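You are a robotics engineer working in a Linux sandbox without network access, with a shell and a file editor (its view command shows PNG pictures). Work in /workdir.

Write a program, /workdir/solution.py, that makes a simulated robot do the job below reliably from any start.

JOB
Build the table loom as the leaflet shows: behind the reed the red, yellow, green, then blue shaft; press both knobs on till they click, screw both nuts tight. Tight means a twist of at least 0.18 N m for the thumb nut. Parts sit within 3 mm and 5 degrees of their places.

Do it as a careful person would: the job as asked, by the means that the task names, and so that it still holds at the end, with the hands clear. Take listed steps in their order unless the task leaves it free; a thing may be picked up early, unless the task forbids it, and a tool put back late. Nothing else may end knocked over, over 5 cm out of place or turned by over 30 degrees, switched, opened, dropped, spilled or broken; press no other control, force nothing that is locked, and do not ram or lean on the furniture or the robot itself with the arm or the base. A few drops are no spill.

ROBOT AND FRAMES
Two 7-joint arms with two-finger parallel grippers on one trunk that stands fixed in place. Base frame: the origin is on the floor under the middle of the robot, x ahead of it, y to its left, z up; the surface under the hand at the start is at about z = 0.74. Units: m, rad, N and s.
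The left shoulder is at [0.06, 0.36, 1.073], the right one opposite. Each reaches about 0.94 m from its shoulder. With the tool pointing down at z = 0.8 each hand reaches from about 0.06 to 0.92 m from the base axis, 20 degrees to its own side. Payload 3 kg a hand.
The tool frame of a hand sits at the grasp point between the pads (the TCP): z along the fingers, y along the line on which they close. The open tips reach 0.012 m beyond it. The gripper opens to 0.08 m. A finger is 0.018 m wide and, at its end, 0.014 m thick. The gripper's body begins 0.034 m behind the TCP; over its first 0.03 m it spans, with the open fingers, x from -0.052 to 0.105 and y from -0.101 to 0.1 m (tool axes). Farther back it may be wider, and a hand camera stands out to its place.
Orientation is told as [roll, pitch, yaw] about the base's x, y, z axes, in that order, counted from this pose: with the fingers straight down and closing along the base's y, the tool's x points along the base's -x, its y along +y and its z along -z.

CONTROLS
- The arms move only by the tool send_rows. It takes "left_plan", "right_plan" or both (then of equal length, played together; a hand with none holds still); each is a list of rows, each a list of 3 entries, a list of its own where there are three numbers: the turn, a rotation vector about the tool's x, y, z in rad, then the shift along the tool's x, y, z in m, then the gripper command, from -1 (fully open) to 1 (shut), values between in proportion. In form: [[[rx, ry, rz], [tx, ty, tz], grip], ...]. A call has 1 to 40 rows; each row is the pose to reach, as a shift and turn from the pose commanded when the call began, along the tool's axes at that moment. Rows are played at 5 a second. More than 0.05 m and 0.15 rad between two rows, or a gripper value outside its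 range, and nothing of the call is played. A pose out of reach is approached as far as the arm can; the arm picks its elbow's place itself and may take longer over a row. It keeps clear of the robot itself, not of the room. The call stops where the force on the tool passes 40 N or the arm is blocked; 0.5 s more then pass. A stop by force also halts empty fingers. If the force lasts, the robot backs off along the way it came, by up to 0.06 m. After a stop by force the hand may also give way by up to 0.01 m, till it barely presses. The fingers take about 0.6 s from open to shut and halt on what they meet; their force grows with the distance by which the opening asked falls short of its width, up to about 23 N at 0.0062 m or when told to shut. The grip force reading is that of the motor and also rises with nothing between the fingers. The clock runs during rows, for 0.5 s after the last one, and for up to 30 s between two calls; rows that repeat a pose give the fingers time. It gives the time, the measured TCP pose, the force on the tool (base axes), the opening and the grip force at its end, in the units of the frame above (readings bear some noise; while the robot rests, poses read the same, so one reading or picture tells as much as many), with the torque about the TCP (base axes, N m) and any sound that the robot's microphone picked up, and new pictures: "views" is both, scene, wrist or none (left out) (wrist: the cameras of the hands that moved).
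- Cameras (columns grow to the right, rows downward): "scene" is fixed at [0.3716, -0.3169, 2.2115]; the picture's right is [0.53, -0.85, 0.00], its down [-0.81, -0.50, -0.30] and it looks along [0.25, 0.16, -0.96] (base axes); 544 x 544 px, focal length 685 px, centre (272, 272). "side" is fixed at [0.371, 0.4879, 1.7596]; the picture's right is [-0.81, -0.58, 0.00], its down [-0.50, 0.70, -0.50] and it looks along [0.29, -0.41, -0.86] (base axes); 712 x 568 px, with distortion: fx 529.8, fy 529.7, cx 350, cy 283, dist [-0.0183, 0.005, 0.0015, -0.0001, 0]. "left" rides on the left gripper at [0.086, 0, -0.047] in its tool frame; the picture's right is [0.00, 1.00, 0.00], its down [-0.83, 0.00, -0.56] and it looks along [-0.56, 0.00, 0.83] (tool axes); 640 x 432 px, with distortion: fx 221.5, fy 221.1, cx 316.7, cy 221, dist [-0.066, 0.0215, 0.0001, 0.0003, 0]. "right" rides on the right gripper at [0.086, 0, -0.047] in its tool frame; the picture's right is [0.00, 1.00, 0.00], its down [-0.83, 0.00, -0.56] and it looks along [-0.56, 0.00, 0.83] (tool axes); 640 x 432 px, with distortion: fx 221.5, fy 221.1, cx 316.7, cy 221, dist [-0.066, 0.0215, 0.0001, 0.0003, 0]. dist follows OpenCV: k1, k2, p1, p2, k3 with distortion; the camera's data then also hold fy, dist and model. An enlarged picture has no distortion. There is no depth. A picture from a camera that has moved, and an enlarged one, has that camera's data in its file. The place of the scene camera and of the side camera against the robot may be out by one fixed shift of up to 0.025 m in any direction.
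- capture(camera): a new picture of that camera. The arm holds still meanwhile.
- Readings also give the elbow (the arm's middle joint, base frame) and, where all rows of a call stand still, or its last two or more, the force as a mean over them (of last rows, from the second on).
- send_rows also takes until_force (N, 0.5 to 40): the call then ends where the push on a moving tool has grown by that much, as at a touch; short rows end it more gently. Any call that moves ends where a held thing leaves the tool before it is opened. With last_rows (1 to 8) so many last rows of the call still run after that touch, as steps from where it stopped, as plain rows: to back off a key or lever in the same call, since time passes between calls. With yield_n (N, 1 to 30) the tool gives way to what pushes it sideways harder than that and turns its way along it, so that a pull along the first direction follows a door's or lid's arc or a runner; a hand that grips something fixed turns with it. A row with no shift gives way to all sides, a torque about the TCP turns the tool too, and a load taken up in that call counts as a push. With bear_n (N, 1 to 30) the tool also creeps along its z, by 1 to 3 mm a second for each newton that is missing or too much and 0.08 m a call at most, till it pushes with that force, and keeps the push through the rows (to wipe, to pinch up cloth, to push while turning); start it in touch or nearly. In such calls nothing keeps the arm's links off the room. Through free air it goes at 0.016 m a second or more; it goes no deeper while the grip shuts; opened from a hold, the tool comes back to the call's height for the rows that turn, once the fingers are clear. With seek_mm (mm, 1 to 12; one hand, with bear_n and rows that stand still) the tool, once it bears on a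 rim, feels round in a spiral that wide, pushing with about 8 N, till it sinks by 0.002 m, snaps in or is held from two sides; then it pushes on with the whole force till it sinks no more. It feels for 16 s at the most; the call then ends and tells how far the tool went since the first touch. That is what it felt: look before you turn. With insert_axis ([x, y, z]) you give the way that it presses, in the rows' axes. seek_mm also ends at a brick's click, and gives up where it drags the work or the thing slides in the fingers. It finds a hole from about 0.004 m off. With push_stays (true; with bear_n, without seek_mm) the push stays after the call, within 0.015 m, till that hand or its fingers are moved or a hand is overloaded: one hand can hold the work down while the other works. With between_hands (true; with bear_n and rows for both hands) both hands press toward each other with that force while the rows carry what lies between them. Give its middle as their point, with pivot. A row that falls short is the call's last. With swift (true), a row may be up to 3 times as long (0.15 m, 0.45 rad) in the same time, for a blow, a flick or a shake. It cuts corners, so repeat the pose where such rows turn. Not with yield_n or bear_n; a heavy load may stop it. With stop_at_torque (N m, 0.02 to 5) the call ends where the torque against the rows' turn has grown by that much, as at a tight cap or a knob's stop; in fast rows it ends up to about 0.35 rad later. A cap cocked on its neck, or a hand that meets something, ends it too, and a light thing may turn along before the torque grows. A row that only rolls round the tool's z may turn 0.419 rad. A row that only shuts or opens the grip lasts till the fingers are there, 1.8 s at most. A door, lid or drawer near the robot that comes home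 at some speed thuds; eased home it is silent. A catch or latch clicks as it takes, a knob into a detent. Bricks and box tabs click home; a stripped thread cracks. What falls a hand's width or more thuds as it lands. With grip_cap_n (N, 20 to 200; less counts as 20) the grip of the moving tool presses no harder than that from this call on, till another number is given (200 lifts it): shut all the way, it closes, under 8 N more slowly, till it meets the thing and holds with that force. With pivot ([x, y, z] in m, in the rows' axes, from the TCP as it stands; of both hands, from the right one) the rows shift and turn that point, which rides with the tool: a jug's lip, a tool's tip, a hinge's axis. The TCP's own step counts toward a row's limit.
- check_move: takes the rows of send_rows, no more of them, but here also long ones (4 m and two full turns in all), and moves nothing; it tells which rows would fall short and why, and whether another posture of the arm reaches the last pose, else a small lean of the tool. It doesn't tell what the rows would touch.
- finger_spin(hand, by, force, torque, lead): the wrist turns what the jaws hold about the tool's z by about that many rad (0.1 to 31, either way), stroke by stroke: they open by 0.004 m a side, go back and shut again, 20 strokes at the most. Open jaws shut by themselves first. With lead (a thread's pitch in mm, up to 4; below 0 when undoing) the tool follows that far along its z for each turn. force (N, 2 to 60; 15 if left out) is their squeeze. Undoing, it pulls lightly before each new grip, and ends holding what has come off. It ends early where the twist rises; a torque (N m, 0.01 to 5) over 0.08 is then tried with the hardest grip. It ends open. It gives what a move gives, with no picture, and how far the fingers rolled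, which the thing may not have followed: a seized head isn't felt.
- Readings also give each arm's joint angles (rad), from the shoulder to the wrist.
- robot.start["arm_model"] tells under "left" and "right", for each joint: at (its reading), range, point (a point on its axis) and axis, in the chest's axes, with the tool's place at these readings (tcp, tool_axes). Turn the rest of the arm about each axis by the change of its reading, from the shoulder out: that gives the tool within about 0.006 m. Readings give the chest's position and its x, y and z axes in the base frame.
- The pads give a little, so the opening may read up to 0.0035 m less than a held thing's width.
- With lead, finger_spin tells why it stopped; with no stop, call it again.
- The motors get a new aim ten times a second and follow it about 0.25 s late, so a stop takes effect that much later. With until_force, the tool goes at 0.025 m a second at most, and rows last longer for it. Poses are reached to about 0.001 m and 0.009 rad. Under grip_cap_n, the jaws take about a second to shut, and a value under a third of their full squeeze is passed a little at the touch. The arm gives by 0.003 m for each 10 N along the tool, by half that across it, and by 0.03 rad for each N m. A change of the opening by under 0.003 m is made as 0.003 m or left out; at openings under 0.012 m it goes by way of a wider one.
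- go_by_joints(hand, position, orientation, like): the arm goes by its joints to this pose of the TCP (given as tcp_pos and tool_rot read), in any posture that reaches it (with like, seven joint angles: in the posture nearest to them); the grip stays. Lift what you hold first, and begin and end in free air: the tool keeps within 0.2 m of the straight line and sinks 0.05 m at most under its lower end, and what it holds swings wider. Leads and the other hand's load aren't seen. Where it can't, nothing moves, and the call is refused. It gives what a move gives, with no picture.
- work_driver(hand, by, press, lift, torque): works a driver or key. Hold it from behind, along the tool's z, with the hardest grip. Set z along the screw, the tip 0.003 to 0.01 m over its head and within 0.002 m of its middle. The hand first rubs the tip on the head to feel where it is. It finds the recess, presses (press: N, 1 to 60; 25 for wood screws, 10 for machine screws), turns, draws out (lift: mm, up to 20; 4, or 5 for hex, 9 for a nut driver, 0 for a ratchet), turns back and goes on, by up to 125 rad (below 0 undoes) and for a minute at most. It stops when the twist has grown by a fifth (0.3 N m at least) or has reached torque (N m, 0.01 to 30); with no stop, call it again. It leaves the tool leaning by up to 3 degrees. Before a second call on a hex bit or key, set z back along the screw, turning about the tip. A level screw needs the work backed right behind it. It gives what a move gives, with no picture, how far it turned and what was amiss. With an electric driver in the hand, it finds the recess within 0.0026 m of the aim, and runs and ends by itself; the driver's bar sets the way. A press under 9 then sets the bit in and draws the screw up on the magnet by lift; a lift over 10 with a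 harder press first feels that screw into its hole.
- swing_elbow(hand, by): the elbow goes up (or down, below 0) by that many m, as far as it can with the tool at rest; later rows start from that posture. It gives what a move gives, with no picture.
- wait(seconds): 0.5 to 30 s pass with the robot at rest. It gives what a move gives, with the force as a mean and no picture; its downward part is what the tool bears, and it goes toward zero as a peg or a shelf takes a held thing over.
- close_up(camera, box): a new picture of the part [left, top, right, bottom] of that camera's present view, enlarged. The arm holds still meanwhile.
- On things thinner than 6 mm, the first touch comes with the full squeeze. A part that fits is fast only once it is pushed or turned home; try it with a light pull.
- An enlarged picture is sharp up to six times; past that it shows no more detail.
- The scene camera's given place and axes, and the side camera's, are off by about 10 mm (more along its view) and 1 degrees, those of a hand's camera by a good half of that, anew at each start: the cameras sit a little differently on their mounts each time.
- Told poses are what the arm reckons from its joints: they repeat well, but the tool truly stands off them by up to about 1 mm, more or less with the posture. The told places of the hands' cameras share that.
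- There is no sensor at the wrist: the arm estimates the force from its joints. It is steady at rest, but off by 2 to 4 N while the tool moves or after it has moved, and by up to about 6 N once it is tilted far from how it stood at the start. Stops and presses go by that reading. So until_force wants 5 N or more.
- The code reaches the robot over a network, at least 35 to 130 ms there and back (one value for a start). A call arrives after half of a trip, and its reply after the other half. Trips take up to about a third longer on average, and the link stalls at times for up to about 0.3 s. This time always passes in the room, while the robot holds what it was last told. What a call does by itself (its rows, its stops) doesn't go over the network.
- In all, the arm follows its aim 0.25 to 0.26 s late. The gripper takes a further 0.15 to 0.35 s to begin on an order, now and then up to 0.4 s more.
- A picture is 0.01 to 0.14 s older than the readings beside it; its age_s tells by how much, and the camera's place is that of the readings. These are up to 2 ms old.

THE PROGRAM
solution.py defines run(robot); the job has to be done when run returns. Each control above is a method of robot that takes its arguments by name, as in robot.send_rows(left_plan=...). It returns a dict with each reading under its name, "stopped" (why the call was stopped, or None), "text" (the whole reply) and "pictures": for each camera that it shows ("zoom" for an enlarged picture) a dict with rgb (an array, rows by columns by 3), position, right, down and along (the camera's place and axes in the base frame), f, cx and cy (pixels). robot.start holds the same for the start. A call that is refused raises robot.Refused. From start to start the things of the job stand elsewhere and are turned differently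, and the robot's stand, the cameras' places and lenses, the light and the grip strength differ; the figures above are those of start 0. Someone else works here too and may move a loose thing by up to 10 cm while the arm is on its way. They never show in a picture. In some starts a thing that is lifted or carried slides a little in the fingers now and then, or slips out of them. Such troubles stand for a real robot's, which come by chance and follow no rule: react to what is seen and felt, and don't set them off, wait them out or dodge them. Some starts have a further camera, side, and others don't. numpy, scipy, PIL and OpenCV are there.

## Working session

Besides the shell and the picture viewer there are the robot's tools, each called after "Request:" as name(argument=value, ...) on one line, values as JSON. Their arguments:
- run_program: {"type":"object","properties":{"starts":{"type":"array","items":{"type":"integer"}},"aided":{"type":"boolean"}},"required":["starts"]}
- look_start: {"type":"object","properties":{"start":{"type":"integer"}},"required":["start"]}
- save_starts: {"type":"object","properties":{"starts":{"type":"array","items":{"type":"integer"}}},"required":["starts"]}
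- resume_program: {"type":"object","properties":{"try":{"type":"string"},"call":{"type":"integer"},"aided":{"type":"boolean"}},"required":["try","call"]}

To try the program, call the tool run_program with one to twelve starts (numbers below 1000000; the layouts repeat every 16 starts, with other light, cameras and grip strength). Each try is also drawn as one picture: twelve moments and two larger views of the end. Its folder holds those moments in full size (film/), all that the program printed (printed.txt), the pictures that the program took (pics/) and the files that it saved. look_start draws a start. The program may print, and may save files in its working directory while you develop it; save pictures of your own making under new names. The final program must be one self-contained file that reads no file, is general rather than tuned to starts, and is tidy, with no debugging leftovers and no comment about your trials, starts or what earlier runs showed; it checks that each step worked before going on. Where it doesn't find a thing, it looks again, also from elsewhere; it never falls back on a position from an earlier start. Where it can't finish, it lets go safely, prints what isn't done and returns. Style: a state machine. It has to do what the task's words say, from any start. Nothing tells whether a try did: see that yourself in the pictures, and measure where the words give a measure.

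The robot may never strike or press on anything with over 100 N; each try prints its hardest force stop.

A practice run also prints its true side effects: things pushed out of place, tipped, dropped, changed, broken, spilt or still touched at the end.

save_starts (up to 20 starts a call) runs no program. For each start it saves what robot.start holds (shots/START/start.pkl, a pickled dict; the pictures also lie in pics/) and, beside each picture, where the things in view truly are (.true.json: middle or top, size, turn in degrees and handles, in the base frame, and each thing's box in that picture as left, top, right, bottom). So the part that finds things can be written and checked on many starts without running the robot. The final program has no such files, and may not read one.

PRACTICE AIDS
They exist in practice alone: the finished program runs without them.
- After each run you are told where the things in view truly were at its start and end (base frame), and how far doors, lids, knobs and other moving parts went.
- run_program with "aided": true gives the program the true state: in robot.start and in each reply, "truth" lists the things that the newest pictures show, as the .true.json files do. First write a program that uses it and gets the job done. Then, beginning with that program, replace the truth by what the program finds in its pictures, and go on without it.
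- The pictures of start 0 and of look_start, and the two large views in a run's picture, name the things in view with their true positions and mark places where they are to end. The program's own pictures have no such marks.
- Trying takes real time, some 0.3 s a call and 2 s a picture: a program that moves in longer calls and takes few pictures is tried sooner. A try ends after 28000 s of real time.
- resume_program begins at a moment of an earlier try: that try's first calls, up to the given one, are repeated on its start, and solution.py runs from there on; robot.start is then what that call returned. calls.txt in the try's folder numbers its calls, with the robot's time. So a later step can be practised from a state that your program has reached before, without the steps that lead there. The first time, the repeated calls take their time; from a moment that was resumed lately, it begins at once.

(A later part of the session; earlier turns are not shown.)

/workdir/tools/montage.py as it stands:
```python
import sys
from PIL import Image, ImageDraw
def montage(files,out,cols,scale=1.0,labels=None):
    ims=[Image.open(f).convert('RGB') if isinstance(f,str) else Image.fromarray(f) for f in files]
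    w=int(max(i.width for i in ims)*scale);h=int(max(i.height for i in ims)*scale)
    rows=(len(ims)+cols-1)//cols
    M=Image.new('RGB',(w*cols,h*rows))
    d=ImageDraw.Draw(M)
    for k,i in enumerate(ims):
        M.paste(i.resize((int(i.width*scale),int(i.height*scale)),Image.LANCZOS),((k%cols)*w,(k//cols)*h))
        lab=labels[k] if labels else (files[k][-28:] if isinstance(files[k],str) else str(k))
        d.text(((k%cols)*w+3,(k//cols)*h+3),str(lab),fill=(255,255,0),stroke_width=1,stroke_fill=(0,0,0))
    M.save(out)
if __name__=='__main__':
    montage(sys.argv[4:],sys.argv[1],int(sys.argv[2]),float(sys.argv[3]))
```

Request:
run_program(starts=[1023,1024,1025,1026,1027])

```text
start 1023: the program ran to its end; ended at 1641 s after 737 calls; force stops 0; side effects: none; picture: runs/052_start1023/film.png
truly, at the start (base frame, m): loom base middle [0.754, -0.08, 0.753], turned -92.0 degrees; loom side middle [0.849, 0.399, 0.79], turned -88.0 degrees; breast beam middle [0.759, 0.114, 0.753], turned 5.0 degrees; castle post middle [0.865, -0.476, 0.837], turned -66.0 degrees; loom side middle [0.813, 0.447, 0.79], turned -87.0 degrees; breast beam middle [0.836, 0.198, 0.753], turned 5.0 degrees; castle post middle [0.919, -0.562, 0.837], turned -56.0 degrees; cloth roller middle [0.588, -0.373, 0.761], turned 0.0 degrees; warp roller middle [0.662, -0.373, 0.761], turned 180.0 degrees; red heddle shaft middle [0.84, -0.34, 0.797], turned -90.0 degrees; yellow heddle shaft middle [0.756, -0.34, 0.797], turned -90.0 degrees; green heddle shaft middle [0.882, -0.34, 0.797], turned -90.0 degrees; blue heddle shaft middle [0.798, -0.34, 0.797], turned -90.0 degrees; loom reed middle [0.924, -0.34, 0.812], turned -90.0 degrees; reed cap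 middle [0.81, 0.253, 0.752], turned -4.0 degrees; castle top middle [0.9, 0.315, 0.748], turned -1.0 degrees
truly, at the end (base frame, m): loom base middle [0.619, -0.058, 0.752], turned -89.0 degrees; loom side middle [0.617, 0.055, 0.799], turned -89.0 degrees; breast beam middle [0.759, 0.114, 0.753], turned 5.0 degrees; castle post middle [0.865, -0.476, 0.837], turned -66.0 degrees; loom side middle [0.62, -0.171, 0.799], turned -89.0 degrees; breast beam middle [0.847, 0.254, 0.748], turned -9.0 degrees; castle post middle [0.919, -0.562, 0.837], turned -56.0 degrees; cloth roller middle [0.526, -0.069, 0.817], turned 1.0 degrees; warp roller middle [0.71, -0.067, 0.819], turned 1.0 degrees; red heddle shaft middle [0.84, -0.34, 0.797], turned -90.0 degrees; yellow heddle shaft middle [0.756, -0.34, 0.797], turned -90.0 degrees; green heddle shaft middle [0.882, -0.34, 0.797], turned -90.0 degrees; blue heddle shaft middle [0.798, -0.34, 0.797], turned -90.0 degrees; loom reed middle [0.924, -0.34, 0.812], turned -90.0 degrees; reed cap middle [0.823, 0.287, 0.752], turned -8.0 degrees; castle top middle [0.901, 0.323, 0.748], turned -4.0 degrees
Setback: the knob has slipped out of the fingers
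Setback: no hand can bring the knob to its place
Setback: the beam has slipped out of the fingers
Setback: the fingers met something on their way to the reed cap
Setback: the beam has slipped out of the fingers
Setback: no beam is in sight
Setback: no beam is in sight
Setback: no beam is in sight
Setback: the beam is not between the fingers
Setback: the beam is not between the fingers
Setback: the fingers met something on their way to the castle top
Setback: the fingers met something on their way to the castle top
Setback: the fingers met something on their way to the castle top
Setback: the fingers met something on their way to the castle top
Setback: the fingers met something on their way to the castle top
Setback: the fingers met something on their way to the castle top
Setback: the fingers met something on their way to the castle top
Not done: front beam, back beam, left post, right post, red shaft, yellow shaft, green shaft, blue shaft, castle top, left nut, right nut, reed, reed cap

start 1024: the program ran to its end; ended at 1610 s after 937 calls; force stops 4, the hardest at 41 N; side effects: none; picture: runs/052_start1024/film.png
truly, at the start (base frame, m): loom base middle [0.759, -0.05, 0.753], turned 84.0 degrees; loom side middle [0.719, 0.418, 0.79], turned -86.0 degrees; breast beam middle [0.791, 0.142, 0.753], turned -4.0 degrees; castle post middle [0.912, -0.471, 0.837], turned -110.0 degrees; loom side middle [0.891, 0.359, 0.79], turned -92.0 degrees; breast beam middle [0.789, 0.204, 0.753], turned -2.0 degrees; castle post middle [0.696, -0.546, 0.837], turned -75.0 degrees; cloth roller middle [0.588, -0.373, 0.761], turned 0.0 degrees; warp roller middle [0.662, -0.373, 0.761], turned 180.0 degrees; red heddle shaft middle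 [0.84, -0.34, 0.797], turned -90.0 degrees; yellow heddle shaft middle [0.756, -0.34, 0.797], turned -90.0 degrees; green heddle shaft middle [0.882, -0.34, 0.797], turned -90.0 degrees; blue heddle shaft middle [0.798, -0.34, 0.797], turned -90.0 degrees; loom reed middle [0.924, -0.34, 0.812], turned -90.0 degrees; reed cap middle [0.83, 0.264, 0.752], turned -8.0 degrees; castle top middle [0.723, 0.532, 0.748], turned -155.0 degrees
truly, at the end (base frame, m): loom base middle [0.612, -0.055, 0.752], turned 90.0 degrees; loom side middle [0.611, -0.169, 0.799], turned -90.0 degrees; breast beam middle [0.48, -0.055, 0.845], turned -90.0 degrees; castle post middle [0.597, -0.142, 0.846], turned -90.0 degrees; loom side middle [0.613, 0.057, 0.799], turned -90.0 degrees; breast beam middle [0.744, -0.056, 0.847], turned -90.0 degrees; castle post middle [0.598, 0.031, 0.846], turned 90.0 degrees; cloth roller middle [0.704, -0.047, 0.819], turned 180.0 degrees; warp roller middle [0.52, -0.045, 0.817], turned 0.0 degrees; red heddle shaft middle [0.633, -0.056, 0.852], turned -90.0 degrees; yellow heddle shaft middle [0.609, -0.056, 0.851], turned -90.0 degrees; green heddle shaft middle [0.585, -0.055, 0.851], turned -90.0 degrees; blue heddle shaft middle [0.561, -0.055, 0.851], turned -90.0 degrees; loom reed middle [0.67, -0.055, 0.817], turned -90.0 degrees; reed cap middle [0.669, -0.055, 0.886], turned -90.0 degrees; castle top middle [0.596, -0.055, 0.922], turned 90.0 degrees
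Setback: the left hand has run into something
Setback: the left hand has run into something
Setback: the left hand has run into something
Setback: the left hand did not get to its place: stopped in row 20 (left hand): the arm was blocked; the commanded pose is now the measured one
Setback: the left hand did not get to its place: stopped in row 5 (left hand): the arm was blocked (forearm on something outside); the commanded pose is now the measured one
Setback: the left hand has run into something
Setback: the left nut has tipped in the fingers
All steps of the leaflet are done.

start 1025: the program ran to its end; ended at 1722 s after 982 calls; force stops 0; side effects: none; picture: runs/052_start1025/film.png
truly, at the start (base frame, m): loom base middle [0.784, -0.063, 0.753], turned -92.0 degrees; loom side middle [0.788, 0.372, 0.79], turned -92.0 degrees; breast beam middle [0.839, 0.122, 0.753], turned -175.0 degrees; castle post middle [0.906, -0.457, 0.837], turned -95.0 degrees; loom side middle [0.737, 0.483, 0.79], turned -85.0 degrees; breast beam middle [0.759, 0.174, 0.753], turned 4.0 degrees; castle post middle [0.867, -0.557, 0.837], turned -68.0 degrees; cloth roller middle [0.588, -0.373, 0.761], turned 0.0 degrees; warp roller middle [0.662, -0.373, 0.761], turned 180.0 degrees; red heddle shaft middle [0.84, -0.34, 0.797], turned -90.0 degrees; yellow heddle shaft middle [0.756, -0.34, 0.797], turned -90.0 degrees; green heddle shaft middle [0.882, -0.34, 0.797], turned -90.0 degrees; blue heddle shaft middle [0.798, -0.34, 0.797], turned -90.0 degrees; loom reed middle [0.924, -0.34, 0.812], turned -90.0 degrees; reed cap middle [0.813, 0.244, 0.752], turned -2.0 degrees; castle top middle [0.83, 0.307, 0.748], turned -4.0 degrees
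truly, at the end (base frame, m): loom base middle [0.612, -0.056, 0.752], turned -90.0 degrees; loom side middle [0.612, 0.057, 0.799], turned -90.0 degrees; breast beam middle [0.479, -0.056, 0.845], turned 90.0 degrees; castle post middle [0.625, -0.143, 0.846], turned -90.0 degrees; loom side middle [0.611, -0.169, 0.799], turned -90.0 degrees; breast beam middle [0.743, -0.057, 0.847], turned -90.0 degrees; castle post middle [0.625, 0.03, 0.846], turned 90.0 degrees; cloth roller middle [0.519, -0.066, 0.817], turned 0.0 degrees; warp roller middle [0.703, -0.066, 0.819], turned 180.0 degrees; red heddle shaft middle [0.588, -0.056, 0.851], turned -90.0 degrees; yellow heddle shaft middle [0.612, -0.056, 0.851], turned -90.0 degrees; green heddle shaft middle [0.636, -0.057, 0.852], turned -90.0 degrees; blue heddle shaft middle [0.66, -0.057, 0.852], turned -90.0 degrees; loom reed middle [0.553, -0.056, 0.816], turned -90.0 degrees; reed cap middle [0.553, -0.056, 0.885], turned -90.0 degrees; castle top middle [0.624, -0.057, 0.922], turned -90.0 degrees
Setback: the knob is not where it was
Setback: the left nut has tipped in the fingers
All steps of the leaflet are done.

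start 1026: the program ran to its end; ended at 1568 s after 747 calls; force stops 0; side effects: none; picture: runs/052_start1026/film.png
truly, at the start (base frame, m): loom base middle [0.785, -0.146, 0.753], turned -89.0 degrees; loom side middle [0.895, 0.306, 0.79], turned -90.0 degrees; breast beam middle [0.796, 0.034, 0.753], turned 6.0 degrees; castle post middle [0.869, -0.566, 0.837], turned -78.0 degrees; loom side middle [0.836, 0.362, 0.79], turned -94.0 degrees; breast beam middle [0.778, 0.105, 0.753], turned 1.0 degrees; castle post middle [0.726, -0.643, 0.837], turned -80.0 degrees; cloth roller middle [0.588, -0.473, 0.761], turned 0.0 degrees; warp roller middle [0.662, -0.473, 0.761], turned 180.0 degrees; red heddle shaft middle [0.84, -0.44, 0.797], turned -90.0 degrees; yellow heddle shaft middle [0.756, -0.44, 0.797], turned -90.0 degrees; green heddle shaft middle [0.882, -0.44, 0.797], turned -90.0 degrees; blue heddle shaft middle [0.798, -0.44, 0.797], turned -90.0 degrees; loom reed middle [0.924, -0.44, 0.812], turned -90.0 degrees; reed cap middle [0.8, 0.15, 0.752], turned 1.0 degrees; castle top middle [0.796, 0.207, 0.748], turned 3.0 degrees
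truly, at the end (base frame, m): loom base middle [0.627, -0.156, 0.752], turned -87.0 degrees; loom side middle [0.633, -0.269, 0.799], turned -87.0 degrees; breast beam middle [0.495, -0.164, 0.845], turned -87.0 degrees; castle post middle [0.719, -0.599, 0.793], turned -76.0 degrees; loom side middle [0.621, -0.043, 0.799], turned -87.0 degrees; breast beam middle [0.758, -0.149, 0.847], turned -87.0 degrees; castle post middle [0.636, -0.069, 0.846], turned 93.0 degrees; cloth roller middle [0.536, -0.171, 0.817], turned 3.0 degrees; warp roller middle [0.719, -0.161, 0.819], turned -177.0 degrees; red heddle shaft middle [0.84, -0.44, 0.797], turned -90.0 degrees; yellow heddle shaft middle [0.761, -0.44, 0.797], turned -90.0 degrees; green heddle shaft middle [0.882, -0.44, 0.797], turned -90.0 degrees; blue heddle shaft middle [0.798, -0.44, 0.797], turned -90.0 degrees; loom reed middle [0.924, -0.44, 0.812], turned -90.0 degrees; reed cap middle [0.8, 0.15, 0.752], turned 1.0 degrees; castle top middle [0.796, 0.207, 0.748], turned 3.0 degrees
Setback: the beam has slipped out of the fingers
Setback: the beam has slipped out of the fingers
Setback: the post has slipped out of the fingers
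Setback: no post is in sight
Setback: no post is in sight
Setback: no post is in sight
Setback: no post is in sight
Setback: no post is in sight
Setback: no post is in sight
Setback: no hand can bring the post to its place
Setback: no post is in sight
Not done: right post, red shaft, yellow shaft, green shaft, blue shaft, castle top, left nut, right nut, reed, reed cap

start 1027: the program ran to its end; ended at 1694 s after 1033 calls; force stops 0; side effects: none; picture: runs/052_start1027/film.png
truly, at the start (base frame, m): loom base middle [0.824, -0.114, 0.753], turned -82.0 degrees; loom side middle [0.727, 0.331, 0.79], turned -94.0 degrees; breast beam middle [0.753, 0.081, 0.753], turned -3.0 degrees; castle post middle [0.776, -0.531, 0.837], turned -60.0 degrees; loom side middle [0.784, 0.452, 0.79], turned -107.0 degrees; breast beam middle [0.777, 0.139, 0.753], turned -1.0 degrees; castle post middle [0.934, -0.543, 0.837], turned -116.0 degrees; cloth roller middle [0.588, -0.423, 0.761], turned 0.0 degrees; warp roller middle [0.662, -0.423, 0.761], turned 180.0 degrees; red heddle shaft middle [0.84, -0.39, 0.797], turned -90.0 degrees; yellow heddle shaft middle [0.756, -0.39, 0.797], turned -90.0 degrees; green heddle shaft middle [0.882, -0.39, 0.797], turned -90.0 degrees; blue heddle shaft middle [0.798, -0.39, 0.797], turned -90.0 degrees; loom reed middle [0.924, -0.39, 0.812], turned -90.0 degrees; reed cap middle [0.801, 0.185, 0.752], turned 3.0 degrees; castle top middle [0.801, 0.255, 0.748], turned -3.0 degrees
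truly, at the end (base frame, m): loom base middle [0.612, -0.106, 0.752], turned -90.0 degrees; loom side middle [0.612, -0.219, 0.799], turned 90.0 degrees; breast beam middle [0.479, -0.106, 0.845], turned -90.0 degrees; castle post middle [0.625, -0.019, 0.846], turned 90.0 degrees; loom side middle [0.612, 0.007, 0.799], turned -90.0 degrees; breast beam middle [0.743, -0.105, 0.847], turned -90.0 degrees; castle post middle [0.626, -0.193, 0.846], turned -90.0 degrees; cloth roller middle [0.52, -0.116, 0.817], turned 0.0 degrees; warp roller middle [0.703, -0.116, 0.819], turned -180.0 degrees; red heddle shaft middle [0.589, -0.106, 0.851], turned -90.0 degrees; yellow heddle shaft middle [0.613, -0.106, 0.851], turned -90.0 degrees; green heddle shaft middle [0.637, -0.106, 0.852], turned -90.0 degrees; blue heddle shaft middle [0.661, -0.106, 0.852], turned -90.0 degrees; loom reed middle [0.554, -0.106, 0.816], turned -90.0 degrees; reed cap middle [0.553, -0.105, 0.885], turned -90.0 degrees; castle top middle [0.626, -0.105, 0.922], turned -90.0 degrees
Setback: the fingers met something on their way to the knob
All steps of the leaflet are done.
```

```bash
cd /workdir && cp solution.py tmp/solution_052.py && cp -r src src_052; stat -c '%n %y' runs/052_start10*; python tools/montage.py tmp/e.png 2 1 runs/052_start1023/film/11_*.png runs/052_start1026/film/11_*.png
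```

```text
runs/052_start1023 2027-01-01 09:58:00.758926585 +0000
runs/052_start1024 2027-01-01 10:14:21.386956905 +0000
runs/052_start1025 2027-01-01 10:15:05.110958257 +0000
runs/052_start1026 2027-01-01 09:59:09.570928712 +0000
runs/052_start1027 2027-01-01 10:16:48.286961447 +0000
```

View /workdir/tmp/e.png

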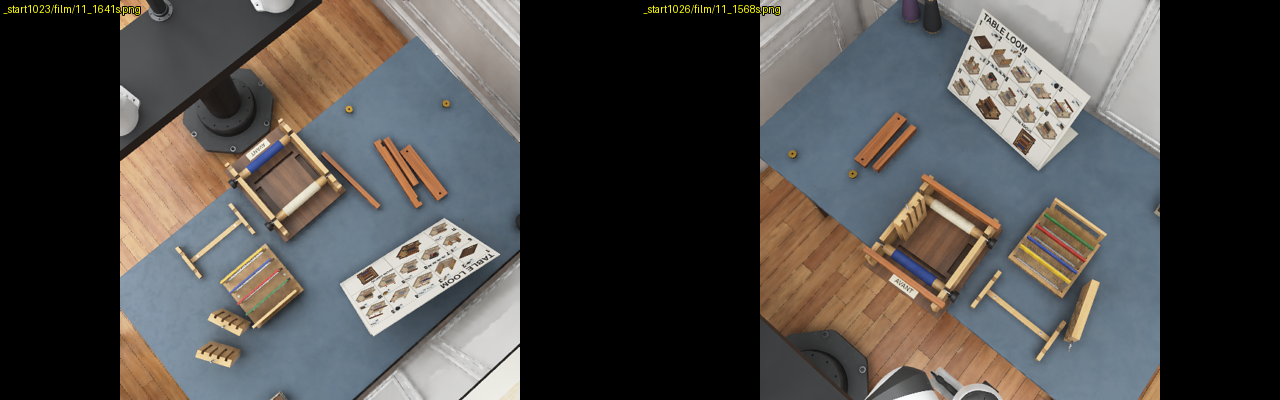

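```bash
cd /workdir && cmp solution.py runs/052_start1027/solution.py && echo same; grep -n "open(\|note(\|truth" solution.py | head -3; python - <<'E'
from PIL import Image
import glob
ims=[Image.open(f'runs/052_start{s}/film.png').convert('RGB') for s in (1024,1025,1027)]
fs=[Image.open(sorted(glob.glob(f'runs/052_start{s}/film/11_*'))[0]).convert('RGB') for s in (1024,1025,1027)]
o=Image.new('RGB',(1800,600))
for i,f in enumerate(fs):
    w,h=f.size;o.paste(f.crop((w//2-h//2,0,w//2+h//2,h)).resize((600,600),Image.LANCZOS),(600*i,0))
o.save('tmp/e.png')
E
cat runs/052_start1024/printed.txt
```

```text
same
Setback: the left hand has run into something
Setback: the left hand has run into something
Setback: the left hand has run into something
Setback: the left hand did not get to its place: stopped in row 20 (left hand): the arm was blocked; the commanded pose is now the measured one
Setback: the left hand did not get to its place: stopped in row 5 (left hand): the arm was blocked (forearm on something outside); the commanded pose is now the measured one
Setback: the left hand has run into something
Setback: the left nut has tipped in the fingers
All steps of the leaflet are done.
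```

View /workdir/tmp/e.png

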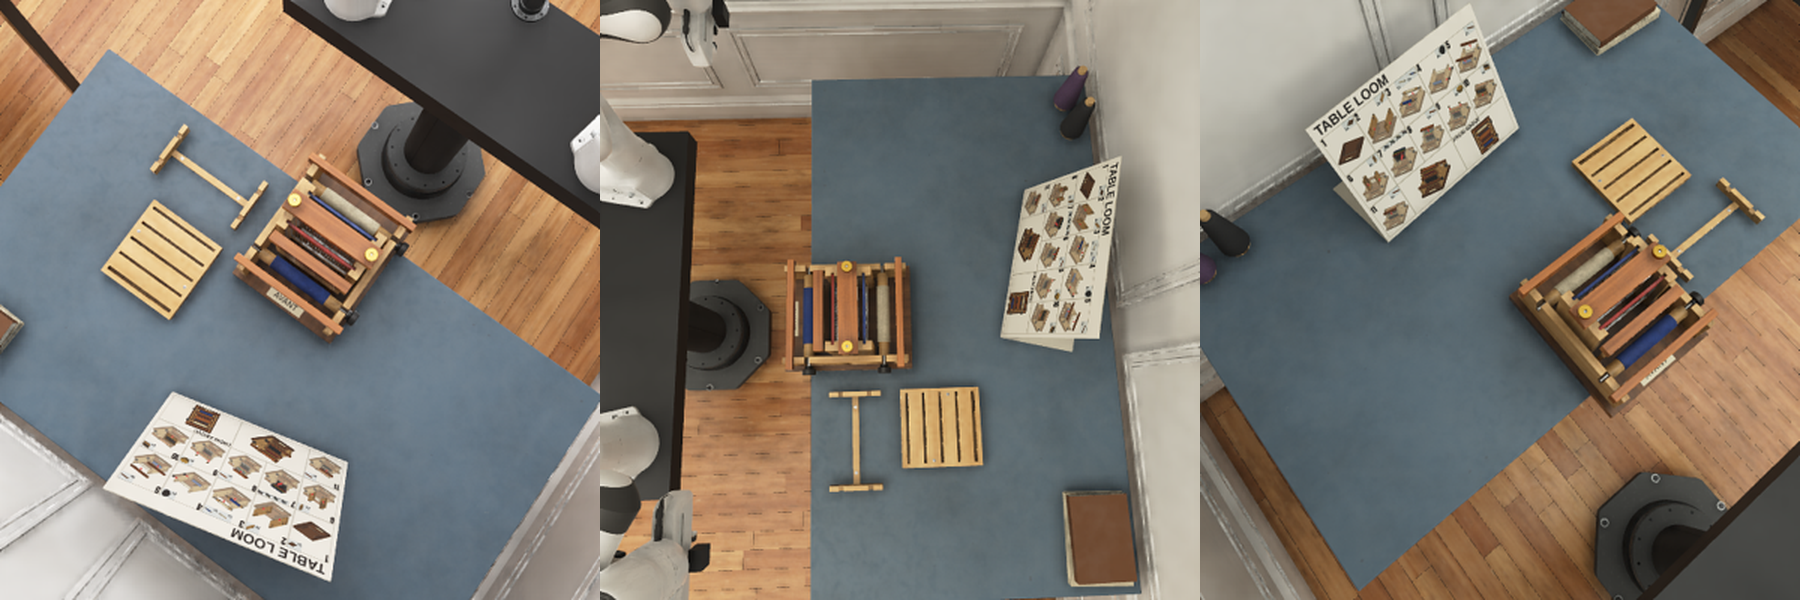

